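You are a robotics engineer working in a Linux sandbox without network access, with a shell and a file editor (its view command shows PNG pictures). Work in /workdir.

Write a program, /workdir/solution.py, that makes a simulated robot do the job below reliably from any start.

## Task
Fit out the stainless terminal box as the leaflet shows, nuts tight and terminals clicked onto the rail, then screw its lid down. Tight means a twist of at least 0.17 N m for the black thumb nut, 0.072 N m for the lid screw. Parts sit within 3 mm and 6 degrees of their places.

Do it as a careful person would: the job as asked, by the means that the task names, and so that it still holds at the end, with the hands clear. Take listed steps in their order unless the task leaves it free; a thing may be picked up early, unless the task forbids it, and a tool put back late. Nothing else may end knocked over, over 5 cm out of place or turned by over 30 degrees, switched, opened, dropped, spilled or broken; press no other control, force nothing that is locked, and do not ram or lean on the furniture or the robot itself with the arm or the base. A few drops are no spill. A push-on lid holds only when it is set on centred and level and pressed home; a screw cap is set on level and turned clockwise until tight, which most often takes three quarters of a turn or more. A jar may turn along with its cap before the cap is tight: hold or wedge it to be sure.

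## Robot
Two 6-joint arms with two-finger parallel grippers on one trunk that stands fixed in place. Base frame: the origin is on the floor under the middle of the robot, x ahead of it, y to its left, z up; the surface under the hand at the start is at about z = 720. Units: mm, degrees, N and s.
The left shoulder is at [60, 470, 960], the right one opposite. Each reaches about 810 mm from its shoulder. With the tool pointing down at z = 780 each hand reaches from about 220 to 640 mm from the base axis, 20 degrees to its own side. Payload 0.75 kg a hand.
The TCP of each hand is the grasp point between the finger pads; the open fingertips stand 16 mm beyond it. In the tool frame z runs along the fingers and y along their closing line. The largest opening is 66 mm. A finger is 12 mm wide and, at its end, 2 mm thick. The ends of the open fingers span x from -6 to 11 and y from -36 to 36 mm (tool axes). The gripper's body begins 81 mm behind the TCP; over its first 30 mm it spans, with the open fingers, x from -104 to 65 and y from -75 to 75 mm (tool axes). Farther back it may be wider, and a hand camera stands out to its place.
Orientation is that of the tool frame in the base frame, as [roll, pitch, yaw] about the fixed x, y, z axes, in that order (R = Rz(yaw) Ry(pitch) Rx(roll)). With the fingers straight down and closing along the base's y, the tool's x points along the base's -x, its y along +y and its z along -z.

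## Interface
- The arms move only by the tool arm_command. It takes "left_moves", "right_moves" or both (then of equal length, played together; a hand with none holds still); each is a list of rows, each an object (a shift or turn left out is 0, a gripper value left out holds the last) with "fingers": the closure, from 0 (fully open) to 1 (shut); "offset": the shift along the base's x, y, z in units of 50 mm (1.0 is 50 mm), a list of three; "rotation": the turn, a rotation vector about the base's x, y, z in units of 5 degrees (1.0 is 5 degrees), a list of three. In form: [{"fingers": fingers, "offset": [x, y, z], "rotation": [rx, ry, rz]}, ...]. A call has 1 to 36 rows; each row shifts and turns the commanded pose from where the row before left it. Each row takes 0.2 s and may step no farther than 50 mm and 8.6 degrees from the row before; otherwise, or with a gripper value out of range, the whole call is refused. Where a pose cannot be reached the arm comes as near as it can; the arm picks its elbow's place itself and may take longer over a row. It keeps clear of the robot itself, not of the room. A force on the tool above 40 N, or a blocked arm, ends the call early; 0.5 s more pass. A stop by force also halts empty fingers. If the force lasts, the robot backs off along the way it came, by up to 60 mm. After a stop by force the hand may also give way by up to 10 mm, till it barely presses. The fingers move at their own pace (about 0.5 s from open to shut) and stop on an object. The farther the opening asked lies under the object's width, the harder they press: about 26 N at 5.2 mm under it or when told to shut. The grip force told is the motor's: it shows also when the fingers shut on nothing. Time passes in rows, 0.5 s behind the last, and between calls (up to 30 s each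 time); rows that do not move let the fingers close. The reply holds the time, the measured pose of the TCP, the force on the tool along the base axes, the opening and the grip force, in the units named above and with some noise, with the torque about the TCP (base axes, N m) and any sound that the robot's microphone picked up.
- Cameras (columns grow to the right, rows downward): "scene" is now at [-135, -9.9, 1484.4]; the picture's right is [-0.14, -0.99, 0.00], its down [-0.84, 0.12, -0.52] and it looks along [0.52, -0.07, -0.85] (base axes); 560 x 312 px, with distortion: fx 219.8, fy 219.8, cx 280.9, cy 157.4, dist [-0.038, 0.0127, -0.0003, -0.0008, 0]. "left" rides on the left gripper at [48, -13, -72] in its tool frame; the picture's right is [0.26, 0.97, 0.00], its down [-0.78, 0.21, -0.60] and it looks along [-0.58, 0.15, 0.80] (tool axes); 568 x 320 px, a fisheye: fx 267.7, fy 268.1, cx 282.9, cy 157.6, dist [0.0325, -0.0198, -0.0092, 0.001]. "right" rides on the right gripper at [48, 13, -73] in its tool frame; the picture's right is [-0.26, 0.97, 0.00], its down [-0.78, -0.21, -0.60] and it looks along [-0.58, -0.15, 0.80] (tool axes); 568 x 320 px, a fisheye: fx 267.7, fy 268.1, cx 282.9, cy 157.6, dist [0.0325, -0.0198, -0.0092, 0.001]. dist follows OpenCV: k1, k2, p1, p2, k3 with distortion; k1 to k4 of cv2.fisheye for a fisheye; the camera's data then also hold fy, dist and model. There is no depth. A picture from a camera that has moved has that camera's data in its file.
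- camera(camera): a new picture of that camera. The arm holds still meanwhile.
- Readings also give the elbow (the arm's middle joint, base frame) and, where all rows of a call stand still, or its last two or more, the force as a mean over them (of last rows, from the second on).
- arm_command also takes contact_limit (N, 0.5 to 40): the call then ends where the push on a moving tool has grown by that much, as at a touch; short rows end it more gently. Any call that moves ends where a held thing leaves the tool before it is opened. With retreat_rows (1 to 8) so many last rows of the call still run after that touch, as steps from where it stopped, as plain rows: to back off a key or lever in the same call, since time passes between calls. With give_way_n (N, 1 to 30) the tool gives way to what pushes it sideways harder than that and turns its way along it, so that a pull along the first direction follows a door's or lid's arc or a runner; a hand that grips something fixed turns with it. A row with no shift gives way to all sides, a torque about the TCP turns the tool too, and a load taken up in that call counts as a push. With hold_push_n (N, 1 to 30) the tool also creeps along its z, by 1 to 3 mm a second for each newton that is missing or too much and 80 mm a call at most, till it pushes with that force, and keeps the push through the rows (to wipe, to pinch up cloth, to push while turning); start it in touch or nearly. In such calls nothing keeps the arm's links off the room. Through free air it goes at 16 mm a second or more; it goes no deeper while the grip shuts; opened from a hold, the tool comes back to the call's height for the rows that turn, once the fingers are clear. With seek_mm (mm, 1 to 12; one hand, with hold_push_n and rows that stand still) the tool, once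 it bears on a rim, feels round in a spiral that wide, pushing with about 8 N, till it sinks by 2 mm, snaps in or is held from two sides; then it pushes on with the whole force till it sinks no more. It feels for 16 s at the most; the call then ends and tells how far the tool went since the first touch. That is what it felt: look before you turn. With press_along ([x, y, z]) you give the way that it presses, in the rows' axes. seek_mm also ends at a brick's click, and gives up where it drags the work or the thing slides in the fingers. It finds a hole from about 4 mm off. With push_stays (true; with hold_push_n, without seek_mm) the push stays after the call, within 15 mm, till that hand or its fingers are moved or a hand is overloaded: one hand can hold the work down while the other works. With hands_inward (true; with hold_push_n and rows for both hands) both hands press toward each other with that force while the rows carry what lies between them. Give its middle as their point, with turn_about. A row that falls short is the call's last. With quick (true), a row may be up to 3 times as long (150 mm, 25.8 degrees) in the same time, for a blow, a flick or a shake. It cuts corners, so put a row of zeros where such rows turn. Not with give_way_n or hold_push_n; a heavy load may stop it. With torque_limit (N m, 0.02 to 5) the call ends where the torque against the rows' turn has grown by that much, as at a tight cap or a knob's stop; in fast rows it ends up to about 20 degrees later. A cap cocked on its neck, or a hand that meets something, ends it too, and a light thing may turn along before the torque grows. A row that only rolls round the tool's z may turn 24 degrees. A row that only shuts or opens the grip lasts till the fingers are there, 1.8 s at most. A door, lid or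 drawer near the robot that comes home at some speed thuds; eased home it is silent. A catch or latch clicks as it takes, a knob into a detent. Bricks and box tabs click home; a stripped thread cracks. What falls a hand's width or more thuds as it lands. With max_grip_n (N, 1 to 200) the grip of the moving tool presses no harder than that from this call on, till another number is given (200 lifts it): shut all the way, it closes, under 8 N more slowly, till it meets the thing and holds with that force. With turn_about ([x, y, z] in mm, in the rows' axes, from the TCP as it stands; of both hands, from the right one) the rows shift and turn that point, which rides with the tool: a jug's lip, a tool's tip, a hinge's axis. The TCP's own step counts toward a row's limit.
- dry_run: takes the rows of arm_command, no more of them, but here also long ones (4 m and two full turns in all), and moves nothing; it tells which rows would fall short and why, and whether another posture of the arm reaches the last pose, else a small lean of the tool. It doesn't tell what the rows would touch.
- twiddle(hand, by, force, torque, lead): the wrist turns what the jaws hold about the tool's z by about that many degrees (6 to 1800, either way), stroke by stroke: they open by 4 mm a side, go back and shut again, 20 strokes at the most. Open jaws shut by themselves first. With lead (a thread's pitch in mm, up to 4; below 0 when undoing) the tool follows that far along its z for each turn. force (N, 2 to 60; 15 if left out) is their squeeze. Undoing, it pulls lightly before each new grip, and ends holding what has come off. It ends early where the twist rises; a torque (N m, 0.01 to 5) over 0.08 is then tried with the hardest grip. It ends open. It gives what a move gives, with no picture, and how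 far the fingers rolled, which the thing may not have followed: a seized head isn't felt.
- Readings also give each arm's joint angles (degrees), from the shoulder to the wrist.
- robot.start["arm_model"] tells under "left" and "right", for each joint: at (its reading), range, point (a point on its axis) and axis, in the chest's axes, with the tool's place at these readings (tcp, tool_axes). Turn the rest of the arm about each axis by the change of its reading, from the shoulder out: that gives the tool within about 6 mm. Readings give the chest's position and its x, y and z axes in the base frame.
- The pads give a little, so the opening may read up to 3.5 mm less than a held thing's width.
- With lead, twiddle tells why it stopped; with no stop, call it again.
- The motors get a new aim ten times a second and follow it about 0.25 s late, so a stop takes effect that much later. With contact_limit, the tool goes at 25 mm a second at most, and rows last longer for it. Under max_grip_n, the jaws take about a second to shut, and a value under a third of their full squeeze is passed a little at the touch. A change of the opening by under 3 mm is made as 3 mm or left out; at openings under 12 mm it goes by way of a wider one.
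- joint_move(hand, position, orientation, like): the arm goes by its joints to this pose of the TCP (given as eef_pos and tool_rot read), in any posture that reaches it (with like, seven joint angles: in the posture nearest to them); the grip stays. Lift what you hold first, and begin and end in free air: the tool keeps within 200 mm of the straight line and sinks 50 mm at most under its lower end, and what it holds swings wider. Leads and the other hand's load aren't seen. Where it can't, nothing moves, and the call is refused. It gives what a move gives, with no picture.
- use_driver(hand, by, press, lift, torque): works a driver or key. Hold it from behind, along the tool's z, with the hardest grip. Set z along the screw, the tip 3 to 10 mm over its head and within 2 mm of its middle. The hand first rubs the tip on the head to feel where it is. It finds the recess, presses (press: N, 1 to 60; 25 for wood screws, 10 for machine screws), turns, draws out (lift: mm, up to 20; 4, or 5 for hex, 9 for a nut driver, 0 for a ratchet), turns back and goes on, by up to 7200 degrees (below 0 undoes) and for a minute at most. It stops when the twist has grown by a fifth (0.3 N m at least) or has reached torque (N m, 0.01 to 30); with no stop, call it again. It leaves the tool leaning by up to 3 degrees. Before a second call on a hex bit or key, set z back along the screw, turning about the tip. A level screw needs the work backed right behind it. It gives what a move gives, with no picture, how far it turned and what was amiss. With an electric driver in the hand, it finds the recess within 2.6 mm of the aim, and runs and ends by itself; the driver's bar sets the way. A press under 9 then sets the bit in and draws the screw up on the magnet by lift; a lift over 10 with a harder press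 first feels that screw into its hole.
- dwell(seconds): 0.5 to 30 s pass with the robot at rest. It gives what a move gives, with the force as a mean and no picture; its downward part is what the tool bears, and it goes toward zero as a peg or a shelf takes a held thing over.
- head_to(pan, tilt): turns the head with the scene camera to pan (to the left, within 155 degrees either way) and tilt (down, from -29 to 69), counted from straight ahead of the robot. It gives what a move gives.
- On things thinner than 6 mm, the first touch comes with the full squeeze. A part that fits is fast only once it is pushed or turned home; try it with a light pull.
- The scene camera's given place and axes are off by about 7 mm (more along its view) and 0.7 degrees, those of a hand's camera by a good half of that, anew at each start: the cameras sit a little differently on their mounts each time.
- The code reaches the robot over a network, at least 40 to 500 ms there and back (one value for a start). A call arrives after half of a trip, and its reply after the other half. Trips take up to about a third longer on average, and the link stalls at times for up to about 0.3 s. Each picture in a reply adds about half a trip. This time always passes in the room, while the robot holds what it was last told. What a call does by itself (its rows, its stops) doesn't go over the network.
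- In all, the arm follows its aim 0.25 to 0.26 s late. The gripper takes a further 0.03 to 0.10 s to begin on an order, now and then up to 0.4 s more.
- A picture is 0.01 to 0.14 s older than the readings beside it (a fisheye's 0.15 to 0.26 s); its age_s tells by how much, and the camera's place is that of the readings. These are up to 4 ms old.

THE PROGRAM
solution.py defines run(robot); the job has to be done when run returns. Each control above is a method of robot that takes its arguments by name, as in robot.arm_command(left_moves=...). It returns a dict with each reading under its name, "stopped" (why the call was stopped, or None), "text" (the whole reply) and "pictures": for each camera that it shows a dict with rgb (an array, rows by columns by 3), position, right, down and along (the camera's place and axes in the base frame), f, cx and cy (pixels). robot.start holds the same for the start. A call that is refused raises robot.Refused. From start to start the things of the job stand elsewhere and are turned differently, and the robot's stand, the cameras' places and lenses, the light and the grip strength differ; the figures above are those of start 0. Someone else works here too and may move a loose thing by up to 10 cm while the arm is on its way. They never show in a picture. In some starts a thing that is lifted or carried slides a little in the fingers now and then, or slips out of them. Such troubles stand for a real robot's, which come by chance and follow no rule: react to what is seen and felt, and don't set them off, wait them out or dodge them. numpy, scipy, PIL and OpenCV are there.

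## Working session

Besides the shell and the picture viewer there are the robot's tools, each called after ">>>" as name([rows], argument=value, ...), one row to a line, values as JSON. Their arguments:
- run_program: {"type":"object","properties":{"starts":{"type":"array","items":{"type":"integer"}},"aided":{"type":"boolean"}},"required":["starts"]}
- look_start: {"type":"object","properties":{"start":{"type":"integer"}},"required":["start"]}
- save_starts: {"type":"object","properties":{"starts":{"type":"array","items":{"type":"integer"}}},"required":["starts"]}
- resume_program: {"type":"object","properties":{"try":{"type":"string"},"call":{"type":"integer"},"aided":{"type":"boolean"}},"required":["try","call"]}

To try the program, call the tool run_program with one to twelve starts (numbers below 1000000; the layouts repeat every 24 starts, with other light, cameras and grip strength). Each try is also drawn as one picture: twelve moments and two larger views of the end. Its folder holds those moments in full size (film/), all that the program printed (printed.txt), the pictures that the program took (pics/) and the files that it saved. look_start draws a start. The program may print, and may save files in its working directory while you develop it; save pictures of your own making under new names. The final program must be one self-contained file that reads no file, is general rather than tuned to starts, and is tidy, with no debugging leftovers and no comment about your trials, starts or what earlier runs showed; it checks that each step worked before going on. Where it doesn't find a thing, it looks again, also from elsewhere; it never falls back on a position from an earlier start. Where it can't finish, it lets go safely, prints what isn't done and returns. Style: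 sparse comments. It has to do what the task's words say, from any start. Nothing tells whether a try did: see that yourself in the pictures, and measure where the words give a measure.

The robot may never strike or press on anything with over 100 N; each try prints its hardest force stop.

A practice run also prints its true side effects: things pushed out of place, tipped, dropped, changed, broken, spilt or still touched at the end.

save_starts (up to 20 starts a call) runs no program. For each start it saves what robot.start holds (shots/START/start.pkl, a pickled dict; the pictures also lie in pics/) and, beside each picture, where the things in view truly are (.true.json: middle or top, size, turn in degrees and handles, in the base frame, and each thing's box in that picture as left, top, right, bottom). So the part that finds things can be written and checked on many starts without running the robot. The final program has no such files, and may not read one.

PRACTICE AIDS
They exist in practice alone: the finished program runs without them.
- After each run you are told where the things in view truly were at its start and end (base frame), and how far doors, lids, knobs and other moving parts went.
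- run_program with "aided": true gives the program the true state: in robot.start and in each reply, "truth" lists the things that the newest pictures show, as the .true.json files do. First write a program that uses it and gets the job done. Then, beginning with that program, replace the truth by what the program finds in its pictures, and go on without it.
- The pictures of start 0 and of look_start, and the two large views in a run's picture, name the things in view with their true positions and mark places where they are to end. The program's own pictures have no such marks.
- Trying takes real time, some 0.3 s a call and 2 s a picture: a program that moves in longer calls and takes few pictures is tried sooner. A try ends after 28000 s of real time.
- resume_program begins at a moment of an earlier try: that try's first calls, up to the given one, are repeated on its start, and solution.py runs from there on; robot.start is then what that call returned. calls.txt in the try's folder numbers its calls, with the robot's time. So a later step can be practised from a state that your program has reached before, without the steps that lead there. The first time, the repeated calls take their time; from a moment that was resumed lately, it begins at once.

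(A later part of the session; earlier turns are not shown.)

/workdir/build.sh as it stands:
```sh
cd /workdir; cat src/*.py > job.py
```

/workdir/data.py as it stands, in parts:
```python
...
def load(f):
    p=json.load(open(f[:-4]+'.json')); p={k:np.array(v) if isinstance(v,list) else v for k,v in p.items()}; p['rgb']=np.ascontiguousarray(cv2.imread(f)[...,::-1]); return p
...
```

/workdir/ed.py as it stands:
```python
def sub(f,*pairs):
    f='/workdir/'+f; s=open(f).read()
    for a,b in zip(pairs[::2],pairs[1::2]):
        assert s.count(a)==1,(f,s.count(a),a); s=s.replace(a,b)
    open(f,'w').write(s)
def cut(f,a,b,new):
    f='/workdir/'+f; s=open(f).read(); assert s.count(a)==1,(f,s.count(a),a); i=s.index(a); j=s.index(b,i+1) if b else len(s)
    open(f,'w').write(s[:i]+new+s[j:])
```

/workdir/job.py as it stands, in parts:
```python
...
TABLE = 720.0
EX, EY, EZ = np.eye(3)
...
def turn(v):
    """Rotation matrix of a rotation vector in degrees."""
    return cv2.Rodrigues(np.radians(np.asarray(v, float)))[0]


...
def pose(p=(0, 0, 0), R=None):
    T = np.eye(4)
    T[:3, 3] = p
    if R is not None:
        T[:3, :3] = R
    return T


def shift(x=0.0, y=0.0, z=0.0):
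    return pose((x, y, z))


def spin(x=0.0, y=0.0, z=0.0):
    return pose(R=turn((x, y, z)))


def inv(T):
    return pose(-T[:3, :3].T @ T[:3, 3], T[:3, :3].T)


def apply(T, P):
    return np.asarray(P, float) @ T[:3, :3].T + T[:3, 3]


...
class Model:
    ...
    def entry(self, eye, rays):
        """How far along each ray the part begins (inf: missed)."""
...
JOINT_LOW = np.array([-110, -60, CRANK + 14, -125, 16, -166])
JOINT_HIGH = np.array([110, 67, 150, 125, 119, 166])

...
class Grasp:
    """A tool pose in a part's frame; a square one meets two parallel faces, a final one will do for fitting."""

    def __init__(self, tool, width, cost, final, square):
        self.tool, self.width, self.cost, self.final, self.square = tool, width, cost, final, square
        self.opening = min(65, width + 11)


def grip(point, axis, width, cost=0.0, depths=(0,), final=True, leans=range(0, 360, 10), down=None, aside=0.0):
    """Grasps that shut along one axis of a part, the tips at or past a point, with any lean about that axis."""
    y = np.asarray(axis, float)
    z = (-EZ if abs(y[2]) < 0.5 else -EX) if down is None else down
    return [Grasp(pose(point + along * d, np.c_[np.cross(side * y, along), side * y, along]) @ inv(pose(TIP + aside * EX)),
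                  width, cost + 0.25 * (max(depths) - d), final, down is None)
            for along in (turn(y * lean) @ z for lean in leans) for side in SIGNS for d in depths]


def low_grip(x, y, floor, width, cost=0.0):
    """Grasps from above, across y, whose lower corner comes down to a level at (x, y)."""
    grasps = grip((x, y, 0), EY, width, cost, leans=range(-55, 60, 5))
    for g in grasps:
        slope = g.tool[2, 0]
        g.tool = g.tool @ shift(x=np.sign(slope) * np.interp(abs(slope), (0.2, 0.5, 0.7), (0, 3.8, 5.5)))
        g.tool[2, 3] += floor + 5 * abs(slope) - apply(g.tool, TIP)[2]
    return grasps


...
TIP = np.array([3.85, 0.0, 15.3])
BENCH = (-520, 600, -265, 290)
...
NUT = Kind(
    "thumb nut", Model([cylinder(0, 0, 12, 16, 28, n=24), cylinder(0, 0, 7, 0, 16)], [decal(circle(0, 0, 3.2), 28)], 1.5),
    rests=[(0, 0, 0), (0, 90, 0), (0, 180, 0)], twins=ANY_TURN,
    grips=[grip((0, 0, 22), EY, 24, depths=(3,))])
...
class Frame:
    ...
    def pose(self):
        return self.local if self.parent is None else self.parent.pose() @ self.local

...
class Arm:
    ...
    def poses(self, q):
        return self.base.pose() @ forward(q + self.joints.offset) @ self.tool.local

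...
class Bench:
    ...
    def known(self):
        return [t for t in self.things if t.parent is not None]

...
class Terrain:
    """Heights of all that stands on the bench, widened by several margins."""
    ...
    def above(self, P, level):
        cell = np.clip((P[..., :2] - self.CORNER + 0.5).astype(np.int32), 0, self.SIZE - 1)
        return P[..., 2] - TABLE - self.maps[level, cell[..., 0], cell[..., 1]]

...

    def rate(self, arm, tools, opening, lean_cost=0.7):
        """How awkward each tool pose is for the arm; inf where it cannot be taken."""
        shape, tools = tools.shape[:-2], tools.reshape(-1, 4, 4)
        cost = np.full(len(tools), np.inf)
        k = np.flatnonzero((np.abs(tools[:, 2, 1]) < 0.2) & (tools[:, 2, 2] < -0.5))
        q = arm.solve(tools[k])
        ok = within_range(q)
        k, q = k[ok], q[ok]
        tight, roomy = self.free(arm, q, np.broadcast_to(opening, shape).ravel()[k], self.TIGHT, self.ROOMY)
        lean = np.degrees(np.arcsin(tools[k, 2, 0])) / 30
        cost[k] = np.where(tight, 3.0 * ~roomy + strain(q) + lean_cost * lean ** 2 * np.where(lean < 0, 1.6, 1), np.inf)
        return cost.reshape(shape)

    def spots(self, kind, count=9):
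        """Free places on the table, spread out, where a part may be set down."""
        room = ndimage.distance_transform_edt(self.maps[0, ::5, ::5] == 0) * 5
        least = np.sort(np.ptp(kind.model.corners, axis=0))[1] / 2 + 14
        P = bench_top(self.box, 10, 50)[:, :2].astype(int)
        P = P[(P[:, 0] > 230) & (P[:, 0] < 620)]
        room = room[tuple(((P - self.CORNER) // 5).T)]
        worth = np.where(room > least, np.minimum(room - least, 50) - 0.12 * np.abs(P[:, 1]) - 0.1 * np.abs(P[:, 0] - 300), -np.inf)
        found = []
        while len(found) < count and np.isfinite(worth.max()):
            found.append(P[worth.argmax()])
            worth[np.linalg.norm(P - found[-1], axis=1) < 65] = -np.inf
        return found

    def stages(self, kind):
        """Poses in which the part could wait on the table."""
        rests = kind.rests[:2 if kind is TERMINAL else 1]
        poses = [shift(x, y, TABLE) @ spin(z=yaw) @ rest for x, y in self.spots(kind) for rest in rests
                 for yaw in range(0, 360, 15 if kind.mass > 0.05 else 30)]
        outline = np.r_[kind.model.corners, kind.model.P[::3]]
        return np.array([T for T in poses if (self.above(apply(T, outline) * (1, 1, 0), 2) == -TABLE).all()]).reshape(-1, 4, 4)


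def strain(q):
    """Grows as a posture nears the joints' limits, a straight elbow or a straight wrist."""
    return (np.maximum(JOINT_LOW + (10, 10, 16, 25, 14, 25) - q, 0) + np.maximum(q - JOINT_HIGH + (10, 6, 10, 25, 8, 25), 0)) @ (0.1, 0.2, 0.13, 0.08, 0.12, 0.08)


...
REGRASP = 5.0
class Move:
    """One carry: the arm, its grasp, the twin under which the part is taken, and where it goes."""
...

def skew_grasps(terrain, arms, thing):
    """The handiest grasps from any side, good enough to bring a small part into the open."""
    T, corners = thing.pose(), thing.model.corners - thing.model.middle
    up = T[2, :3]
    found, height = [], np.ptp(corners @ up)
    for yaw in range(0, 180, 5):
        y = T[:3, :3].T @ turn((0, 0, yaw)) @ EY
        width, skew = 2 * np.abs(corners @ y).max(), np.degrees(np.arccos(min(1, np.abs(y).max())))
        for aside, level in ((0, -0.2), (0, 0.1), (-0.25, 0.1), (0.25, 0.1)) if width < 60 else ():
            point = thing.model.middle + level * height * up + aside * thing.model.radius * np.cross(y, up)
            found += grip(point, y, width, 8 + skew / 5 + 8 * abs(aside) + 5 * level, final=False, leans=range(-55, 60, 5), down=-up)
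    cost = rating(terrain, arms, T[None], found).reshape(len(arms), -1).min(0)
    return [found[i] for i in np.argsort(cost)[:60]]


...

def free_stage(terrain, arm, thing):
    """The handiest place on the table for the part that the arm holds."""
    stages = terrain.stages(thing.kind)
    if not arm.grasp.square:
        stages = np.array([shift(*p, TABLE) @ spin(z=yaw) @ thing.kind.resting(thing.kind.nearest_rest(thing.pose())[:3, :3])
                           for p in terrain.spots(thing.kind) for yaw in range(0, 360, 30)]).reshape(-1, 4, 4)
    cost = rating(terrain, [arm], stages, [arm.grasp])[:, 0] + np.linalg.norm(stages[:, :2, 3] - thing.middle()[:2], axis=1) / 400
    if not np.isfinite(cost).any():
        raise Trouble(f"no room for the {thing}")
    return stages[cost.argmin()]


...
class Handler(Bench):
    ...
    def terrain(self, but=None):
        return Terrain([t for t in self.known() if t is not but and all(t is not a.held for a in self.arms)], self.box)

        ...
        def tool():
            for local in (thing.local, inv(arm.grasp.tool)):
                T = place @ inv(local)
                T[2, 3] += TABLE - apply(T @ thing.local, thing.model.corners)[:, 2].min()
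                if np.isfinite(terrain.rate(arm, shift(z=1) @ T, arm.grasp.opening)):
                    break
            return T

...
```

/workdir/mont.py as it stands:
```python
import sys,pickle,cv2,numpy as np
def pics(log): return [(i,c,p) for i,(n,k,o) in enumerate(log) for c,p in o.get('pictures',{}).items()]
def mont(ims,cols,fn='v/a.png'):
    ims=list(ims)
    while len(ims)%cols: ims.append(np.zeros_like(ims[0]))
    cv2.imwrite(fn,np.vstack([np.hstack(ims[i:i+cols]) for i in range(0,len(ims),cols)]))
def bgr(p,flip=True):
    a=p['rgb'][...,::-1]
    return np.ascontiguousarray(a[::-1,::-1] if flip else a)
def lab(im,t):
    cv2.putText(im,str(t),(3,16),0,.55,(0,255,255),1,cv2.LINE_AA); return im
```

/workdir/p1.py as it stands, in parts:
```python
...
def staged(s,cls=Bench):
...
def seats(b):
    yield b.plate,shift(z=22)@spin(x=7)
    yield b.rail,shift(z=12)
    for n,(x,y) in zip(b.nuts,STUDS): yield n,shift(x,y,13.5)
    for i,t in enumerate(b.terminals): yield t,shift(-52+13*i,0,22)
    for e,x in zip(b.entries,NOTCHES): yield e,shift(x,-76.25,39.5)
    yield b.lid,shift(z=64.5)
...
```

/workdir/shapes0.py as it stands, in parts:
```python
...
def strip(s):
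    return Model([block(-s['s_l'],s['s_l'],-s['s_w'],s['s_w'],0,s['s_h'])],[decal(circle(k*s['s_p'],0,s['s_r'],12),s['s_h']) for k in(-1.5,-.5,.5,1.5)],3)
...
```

```bash
cd /workdir && ls runs/017_start16/ov | tr '\n' ' '; cat > z2.py <<'EOF'
import sys,cv2,glob,json,numpy as np
from mont import *
run=sys.argv[1]; P=np.array(eval(sys.argv[2])); ims=[]
for f in sorted(glob.glob(f'runs/{run}/pics/*.json')):
    c=json.load(open(f)); d=P-c['position']; d=d/np.linalg.norm(d)
    if d@c['along']>.72 and abs(d@c['down'])<.5:
        im=cv2.imread(f[:-4]+'png'); im=im if 'scene' in f else im[::-1,::-1].copy(); ims.append(lab(im,f.split('/')[-1]+str(np.round(c['position']))))
mont(ims[:9],3)
EOF
python z2.py 017_start16 "(192,139,730)"
```

```text
0008.jpg 0010.jpg 0012.jpg 0015.jpg 0017.jpg 0019.jpg 0021.jpg 0023.jpg 0026.jpg 0028.jpg 0031.jpg 0033.jpg 0036.jpg 0038.jpg 0041.jpg 0044.jpg 0046.jpg 0055.jpg 0055.pkl 0057.jpg 0057.pkl 0067.jpg 0067.pkl 0069.jpg 0076.jpg 0078.jpg 0094.jpg 0094.pkl 0153.jpg 0153.pkl 0189.jpg 0189.pkl 0198.jpg 0198.pkl 0205.jpg 0205.pkl Traceback (most recent call last):
  File "/workdir/z2.py", line 8, in <module>
    mont(ims[:9],3)
    ~~~~^^^^^^^^^^^
  File "/workdir/mont.py", line 6, in mont
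    cv2.imwrite(fn,np.vstack([np.hstack(ims[i:i+cols]) for i in range(0,len(ims),cols)]))
                              ~~~~~~~~~^^^^^^^^^^^^^^^
    return _nx.concatenate(arrs, 1, dtype=dtype, casting=casting)
           ~~~~~~~~~~~~~~~^^^^^^^^^^^^^^^^^^^^^^^^^^^^^^^^^^^^^^^
ValueError: all the input array dimensions except for the concatenation axis must match exactly, but along dimension 0, the array at index 0 has size 312 and the array at index 2 has size 320
```

View /workdir/v/a.png

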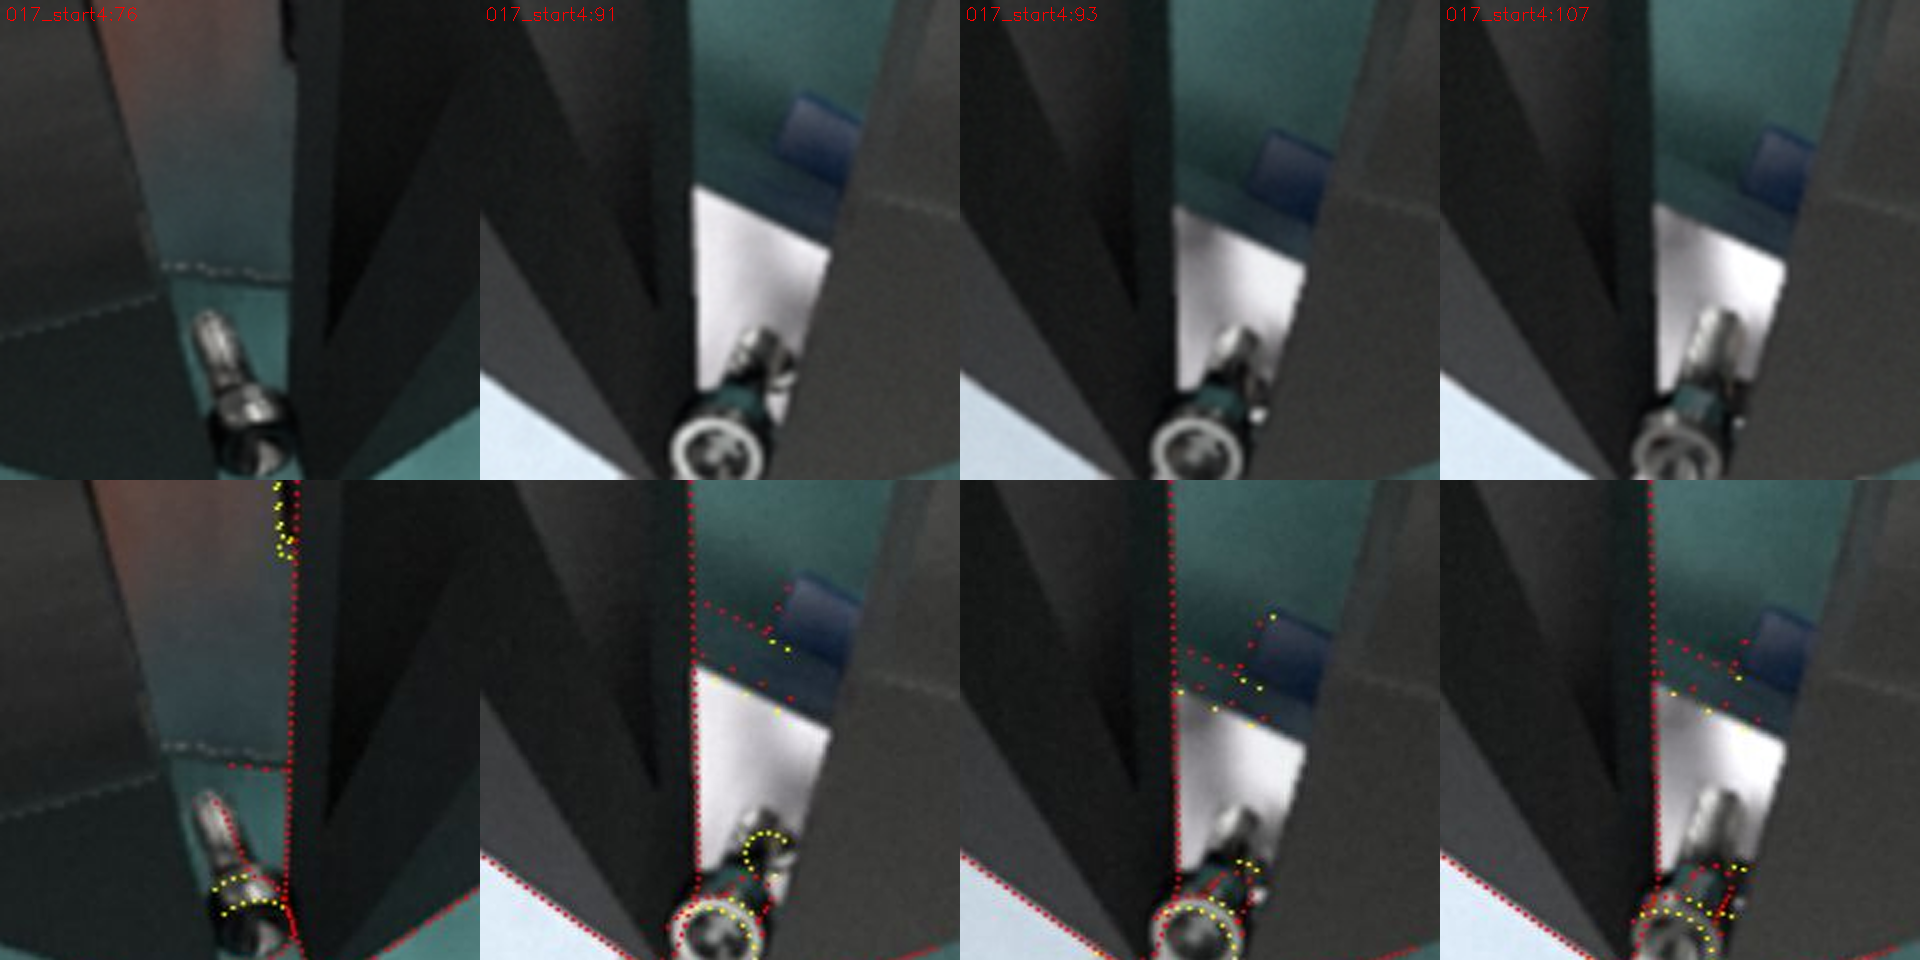

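```bash
cd /workdir && sed -i "s/ims.append(lab(im,/ims.append(lab(cv2.resize(im,(568,320)),/" z2.py && python z2.py 017_start16 "(192,139,730)"
```

```text
(no output)
```

View /workdir/v/a.png

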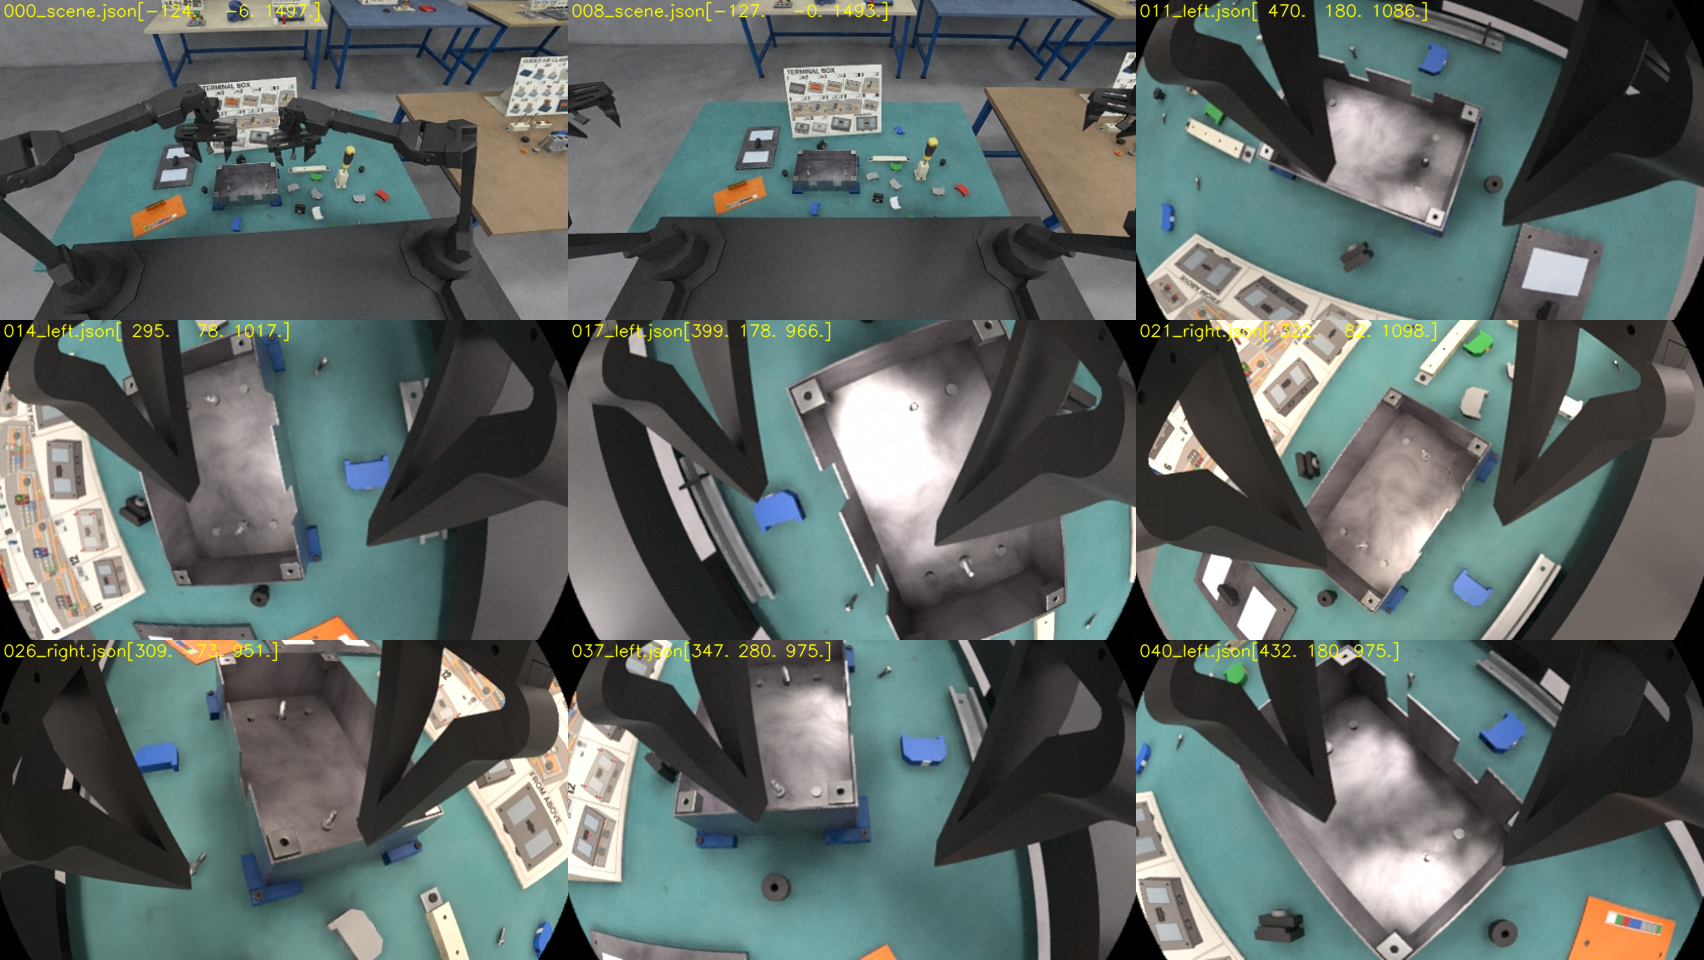

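```bash
cd /workdir && cp -r src src_017 && cat ed.py && python - <<'EOF'
from ed import *
sub('b_kin','JOINT_HIGH = np.array([110, 67, 150, 125, 119, 166])','JOINT_HIGH = np.array([110, 69, 150, 125, 119, 166])')
sub('c_parts','''    """A tool pose in a part's frame; a square one meets two parallel faces, a final one will do for fitting."""

    def __init__(self, tool, width, cost, final, square):
        self.tool, self.width, self.cost, self.final, self.square = tool, width, cost, final, square
        self.opening = min(65, width + 11)
''','''    """A tool pose in a part's frame. A final one will do for fitting; a skew one shuts in another pose, its approach."""

    def __init__(self, tool, width, cost, final, approach=None):
        self.tool, self.width, self.cost, self.final = tool, width, cost, final
        self.square, self.approach = approach is None, tool if approach is None else approach
        self.opening = min(65, width + 11)
''','''leans=range(0, 360, 10), down=None, aside=0.0):''','''leans=range(0, 360, 10), aside=0.0):''',
'''    z = (-EZ if abs(y[2]) < 0.5 else -EX) if down is None else down
''','''    z = -EZ if abs(y[2]) < 0.5 else -EX
''','''final, down is None)''','''final)''',
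'''        g.tool = g.tool @ shift(x=np.sign(slope)''','''        g.tool[:] = g.tool @ shift(x=np.sign(slope)''')
sub('h_plan','''    def rate(self, arm, tools, opening, lean_cost=0.7):''','''    def rate(self, arm, tools, opening, lean_cost=0.7, roll=0.2):''',
'''(np.abs(tools[:, 2, 1]) < 0.2) & (tools''','''(np.abs(tools[:, 2, 1]) < roll) & (tools''',
'''        lean = np.degrees(np.arcsin(tools[k, 2, 0])) / 30
        cost[k] = np.where(tight, 3.0 * ~roomy + strain(q) + lean_cost * lean ** 2 * np.where(lean < 0, 1.6, 1), np.inf)
''','''        lean = np.degrees(np.arccos(np.minimum(-tools[k, 2, 2], 1))) / 30
        cost[k] = np.where(tight, 3.0 * ~roomy + strain(q) + lean_cost * lean ** 2 * np.where(tools[k, 2, 0] < 0, 1.6, 1), np.inf)
''','''    def spots(self, kind, count=9):''','''    def spots(self, kind, count=9, apart=65):''','''axis=1) < 65] = -np.inf''','''axis=1) < apart] = -np.inf''',
'''    def stages(self, kind):''','''    def vacant(self, kind, poses, level=2):
        """In which poses the part would stand free on the bench."""
        P = np.r_[kind.model.corners, kind.model.P[::3]] @ np.swapaxes(poses[:, :3, :3], 1, 2) + poses[:, None, :3, 3]
        x, y, _ = apply(inv(self.box), P.mean(1)).T
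        return ((self.above(P * (1, 1, 0), level) == -TABLE).all(1)
                & (x > BENCH[0] + 30) & (x < BENCH[1] - 30) & (y > BENCH[2] + 30) & (y < BENCH[3] - 30))

    def stages(self, kind, *spacing):''',
'''        poses = [shift(x, y, TABLE) @ spin(z=yaw) @ rest for x, y in self.spots(kind) for rest in rests
                 for yaw in range(0, 360, 15 if kind.mass > 0.05 else 30)]
        outline = np.r_[kind.model.corners, kind.model.P[::3]]
        return np.array([T for T in poses if (self.above(apply(T, outline) * (1, 1, 0), 2) == -TABLE).all()]).reshape(-1, 4, 4)
''','''        poses = np.reshape([shift(x, y, TABLE) @ spin(z=yaw) @ rest for x, y in self.spots(kind, *spacing) for rest in rests
                            for yaw in range(0, 360, 15 if kind.mass > 0.05 else 30)], (-1, 4, 4))
        return poses[self.vacant(kind, poses)]
''','''(10, 6, 10, 25, 8, 25), 0))''','''(10, 8, 10, 25, 8, 25), 0))''')
cut('h_plan','def skew_grasps','def free_stage','''def downward(yaw, roll, lean):
    """Tool orientations: straight down, leaned about the closing line, rolled and turned."""
    return Rotation.from_euler("ZXY", np.c_[yaw, roll, lean], degrees=True).as_matrix() @ turn((0, 180, 0))


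def tools_at(tips, R):
    T = np.tile(np.eye(4), (len(R), 1, 1))
    T[:, :3, :3], T[:, :3, 3] = R, tips - R @ TIP
    return T


def rating(terrain, arms, poses, grasps, lean_cost=0.7, spare=11):
    """Cost of holding a part in each pose (rows) with each arm and grasp (columns)."""
    tools, opening = np.array([g.tool for g in grasps]), np.array([min(g.opening, g.width + spare) for g in grasps])
    extra = np.array([g.cost / 2 for g in grasps])
    return np.concatenate([terrain.rate(a, poses[:, None] @ tools, opening, lean_cost) + extra for a in arms], 1).astype(np.float32)


def plan(terrain, arms, thing, goals, spare):
    """The first of the cheapest series of carries that brings a part to one of the goal poses."""
    kind, grasps, here = thing.kind, thing.kind.grasps, thing.pose()
    starts, ends = rating(terrain, arms, here @ np.array(kind.twins), grasps), rating(terrain, arms, np.array(goals), grasps, 2.5, spare)
    ends[:, np.tile([not g.final for g in grasps], len(arms))] = np.inf
    total, stages = starts.min(0) + ends, []
    for spacing in ((9, 65), (40, 25)):
        if total.min() < REGRASP or np.isinf(starts.min()) or np.isfinite(total.min()) and len(stages):
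            break
        stages = terrain.stages(kind, *spacing)
        held = rating(terrain, arms, stages, grasps)
        left = (held + ends.min(0)).min(1, initial=np.inf) + REGRASP
        for _ in range(2):
            left = np.minimum(left, (held + (held + left[:, None]).min(0, initial=np.inf)).min(1, initial=np.inf) + REGRASP)
        left += np.linalg.norm(stages[:, :2, 3] - here[:2, 3], axis=1) / 400
        total = np.r_[total[:len(goals)], starts.min(0) + held + left[:, None]]
    place, column = np.unravel_index(total.argmin(), total.shape)
    final = place < len(goals)
    return Move(total[place, column], arms[column // len(grasps)], grasps[column % len(grasps)], kind.twins[starts[:, column].argmin()],
                place if final else stages[place - len(goals)], final)


def plan_skew(terrain, arms, thing, random, n=12000):
    """A carry with a grasp from any side, good enough to bring a small part into the open."""
    T, middle = thing.pose(), thing.middle()
    corners = apply(T, thing.model.corners) - middle
    height = np.ptp(corners[:, 2])
    yaw, roll, lean, aside, level = random.uniform((-180, -30, -55, -0.3, -0.3), (180, 30, 55, 0.3, 0.15), (n, 5)).T
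    roll *= min(1, height / 28) ** 2 * random.uniform(size=n) ** 0.5
    R = downward(yaw, 0 * roll, lean)
    y = R[:, :, 1]
    width = 2 * np.abs(y @ corners.T).max(1)
    tips = middle + aside[:, None] * thing.model.radius * np.cross(y, EZ) + np.outer(level * height, EZ)
    tools, approaches = tools_at(tips, R), tools_at(tips, downward(yaw, roll, lean))
    skew = np.degrees(np.arccos(np.minimum(np.abs(y @ T[:3, :3]).max(1), 1))) * (thing.kind is not NUT)
    cost = np.where((width < 60) & ((0.5 - level) * height - width / 2 * np.abs(np.sin(np.radians(roll))) > min(4, 0.4 * height)),
                    (skew + np.abs(roll)) / 5 + 8 * np.abs(aside) + 5 * level, np.inf)
    cost = cost + [terrain.rate(a, approaches, np.minimum(width + 11, 65), roll=1) for a in arms]
    stages = np.reshape([shift(*p) @ spin(z=a) @ shift(*-middle[:2]) @ T for p in terrain.spots(thing.kind) for a in range(0, 360, 30)], (-1, 4, 4))
    moves = [Move(np.inf, None, None, None, None, False)]
    for a, i in zip(*np.unravel_index(np.argsort(cost, None)[:20 if len(stages) else 0], cost.shape)):
        grasp = Grasp(inv(T) @ tools[i], width[i], 0, False, inv(T) @ approaches[i])
        total = rating(terrain, [arms[a]], stages, [grasp])[:, 0] + np.arange(len(stages)) // 12 / 3 + cost[a, i]
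        moves.append(Move(total.min() + 5 * REGRASP, arms[a], grasp, np.eye(4), stages[total.argmin()], False))
    return min(moves, key=lambda m: m.cost)


def plan_drag(terrain, arms, thing, random, n=8000):
    """Cost, arm, first tool pose and shift of a drag into the open, with the shut fingers pressed on the part's top."""
    T, kind, middle = thing.pose(), thing.kind, thing.middle()
    top = middle + (50 - min(kind.model.entry(apply(inv(T), middle + (x, y, 50)), -T[2:3, :3])[0] for x in (-3, 3) for y in (-3, 3))) * EZ
    ways = np.array([length * turn((0, 0, a)) @ EX for length in (35, 70, 110) for a in range(0, 360, 15)])
    ways = ways[[terrain.vacant(kind, np.array([shift(*f * way) @ T for f in np.linspace(0.2, 1, 7)]), 1).all() for way in ways]]
    ends = np.reshape([shift(*way) @ T for way in ways], (-1, 4, 4))
    worth = np.minimum(np.min([rating(terrain, arms, ends @ twin, kind.grasps).min(1) for twin in kind.twins[::len(kind.twins) // 4 + 1]], 0), 15)
    worth += 0.02 * np.min([np.linalg.norm(top + ways - a.shoulder, axis=1) for a in arms], 0) - 0.1 * terrain.above(top + ways, 5)
    tools = tools_at(top, downward(*random.uniform((-180, -55, -55), (180, 55, 55), (n, 3)).T))
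    options = [(np.inf, None, None, None)]
    for arm in arms:
        best = tools[np.argsort(terrain.rate(arm, tools, 0, roll=1))[:60]]
        for way, value in zip(ways, worth):
            cost = terrain.rate(arm, np.array([shift(*f * way) @ best for f in np.linspace(0, 1, 5)]), 0, roll=1).max(0)
            options.append((value + cost.min(), arm, best[cost.argmin()], way))
    return min(options, key=lambda o: o[0])


''')
EOF
sh build.sh; cat > p1b.py <<'EOF'
from p1 import *
rng=np.random.default_rng(0)
for s in map(int,sys.argv[1:]):
    b=staged(s); t0=time.time(); out=[]
    for th,L in seats(b):
        if th.parent is None: continue
        if BIG and th.kind.mass<.05: th.local=b.box.pose()@L; continue
        goals=[b.box.pose()@L@w for w in th.kind.twins]; txt=''
        for n in range(7):
            ter=Terrain([t for t in b.known() if t is not th],b.box)
            m=plan(ter,b.arms,th,goals,5)
            if not np.isfinite(m.cost) and th.model.radius<40: m=plan_skew(ter,b.arms,th,rng)
            if not np.isfinite(m.cost):
                c,a,T,way=plan_drag(ter,b.arms,th,rng)
                if not np.isfinite(c): txt+='FAIL'+str(th.middle()[:2].round()); break
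                txt+=f'DRAG{th.middle()[:2].round()}{a.side[0]}{way[:2].round()}c{c:.0f}t{np.degrees(np.arccos(-T[2,2])):.0f} '; th.local=shift(*way)@th.local; continue
            A=th.pose()@m.twin@m.grasp.approach; P=goals[m.place] if m.final else m.place; B=P@m.grasp.tool
            txt+=(f'[{m.cost:.0f}]' if n==0 else '')+f"{m.arm.side[0].upper()}{'' if m.grasp.square else f'*r{np.degrees(np.arcsin(A[2,1])):.0f}/'}{np.degrees(np.arcsin(A[2,0])):.0f}>{np.degrees(np.arcsin(B[2,0])):.0f} "
            if th is b.plate and not m.final: txt+=str(P[:2,3].round())
            th.local=P
            if m.final: break
        else: txt+='LOOP'
        th.local=goals[0] if th is not b.plate else b.box.pose()@shift(z=9)
        if "FAIL" in txt or "*" in txt or 'DRAG' in txt or th.kind.mass>.05: out.append(str(th)[:3]+txt.strip())
    print(s,round(time.time()-t0),' | '.join(out),flush=True)
EOF
(timeout 500 python p1b.py 0 1 7 10 13 14 > /tmp/a.txt 2>&1 & timeout 500 python p1b.py 19 20 21 22 16 23 > /tmp/b.txt 2>&1; wait); cat /tmp/a.txt /tmp/b.txt
```

```text
def sub(f,*pairs):
    f='/workdir/'+f; s=open(f).read()
    for a,b in zip(pairs[::2],pairs[1::2]):
        assert s.count(a)==1,(f,s.count(a),a); s=s.replace(a,b)
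    open(f,'w').write(s)
def cut(f,a,b,new):
    f='/workdir/'+f; s=open(f).read(); assert s.count(a)==1,(f,s.count(a),a); i=s.index(a); j=s.index(b,i+1) if b else len(s)
    open(f,'w').write(s[:i]+new+s[j:])
Traceback (most recent call last):
  File "/workdir/p1b.py", line 17, in <module>
    A=th.pose()@m.twin@m.grasp.approach; P=goals[m.place] if m.final else m.place; B=P@m.grasp.tool
                       ^^^^^^^^^^^^^^^^
AttributeError: 'Grasp' object has no attribute 'approach'
Traceback (most recent call last):
  File "/workdir/p1b.py", line 17, in <module>
    A=th.pose()@m.twin@m.grasp.approach; P=goals[m.place] if m.final else m.place; B=P@m.grasp.tool
                       ^^^^^^^^^^^^^^^^
AttributeError: 'Grasp' object has no attribute 'approach'Traceback (most recent call last):
  File "<stdin>", line 2, in <module>
  File "/workdir/ed.py", line 2, in sub
    f='/workdir/'+f; s=open(f).read()
                       ~~~~^^^
FileNotFoundError: [Errno 2] No such file or directory: '/workdir/b_kin'
```

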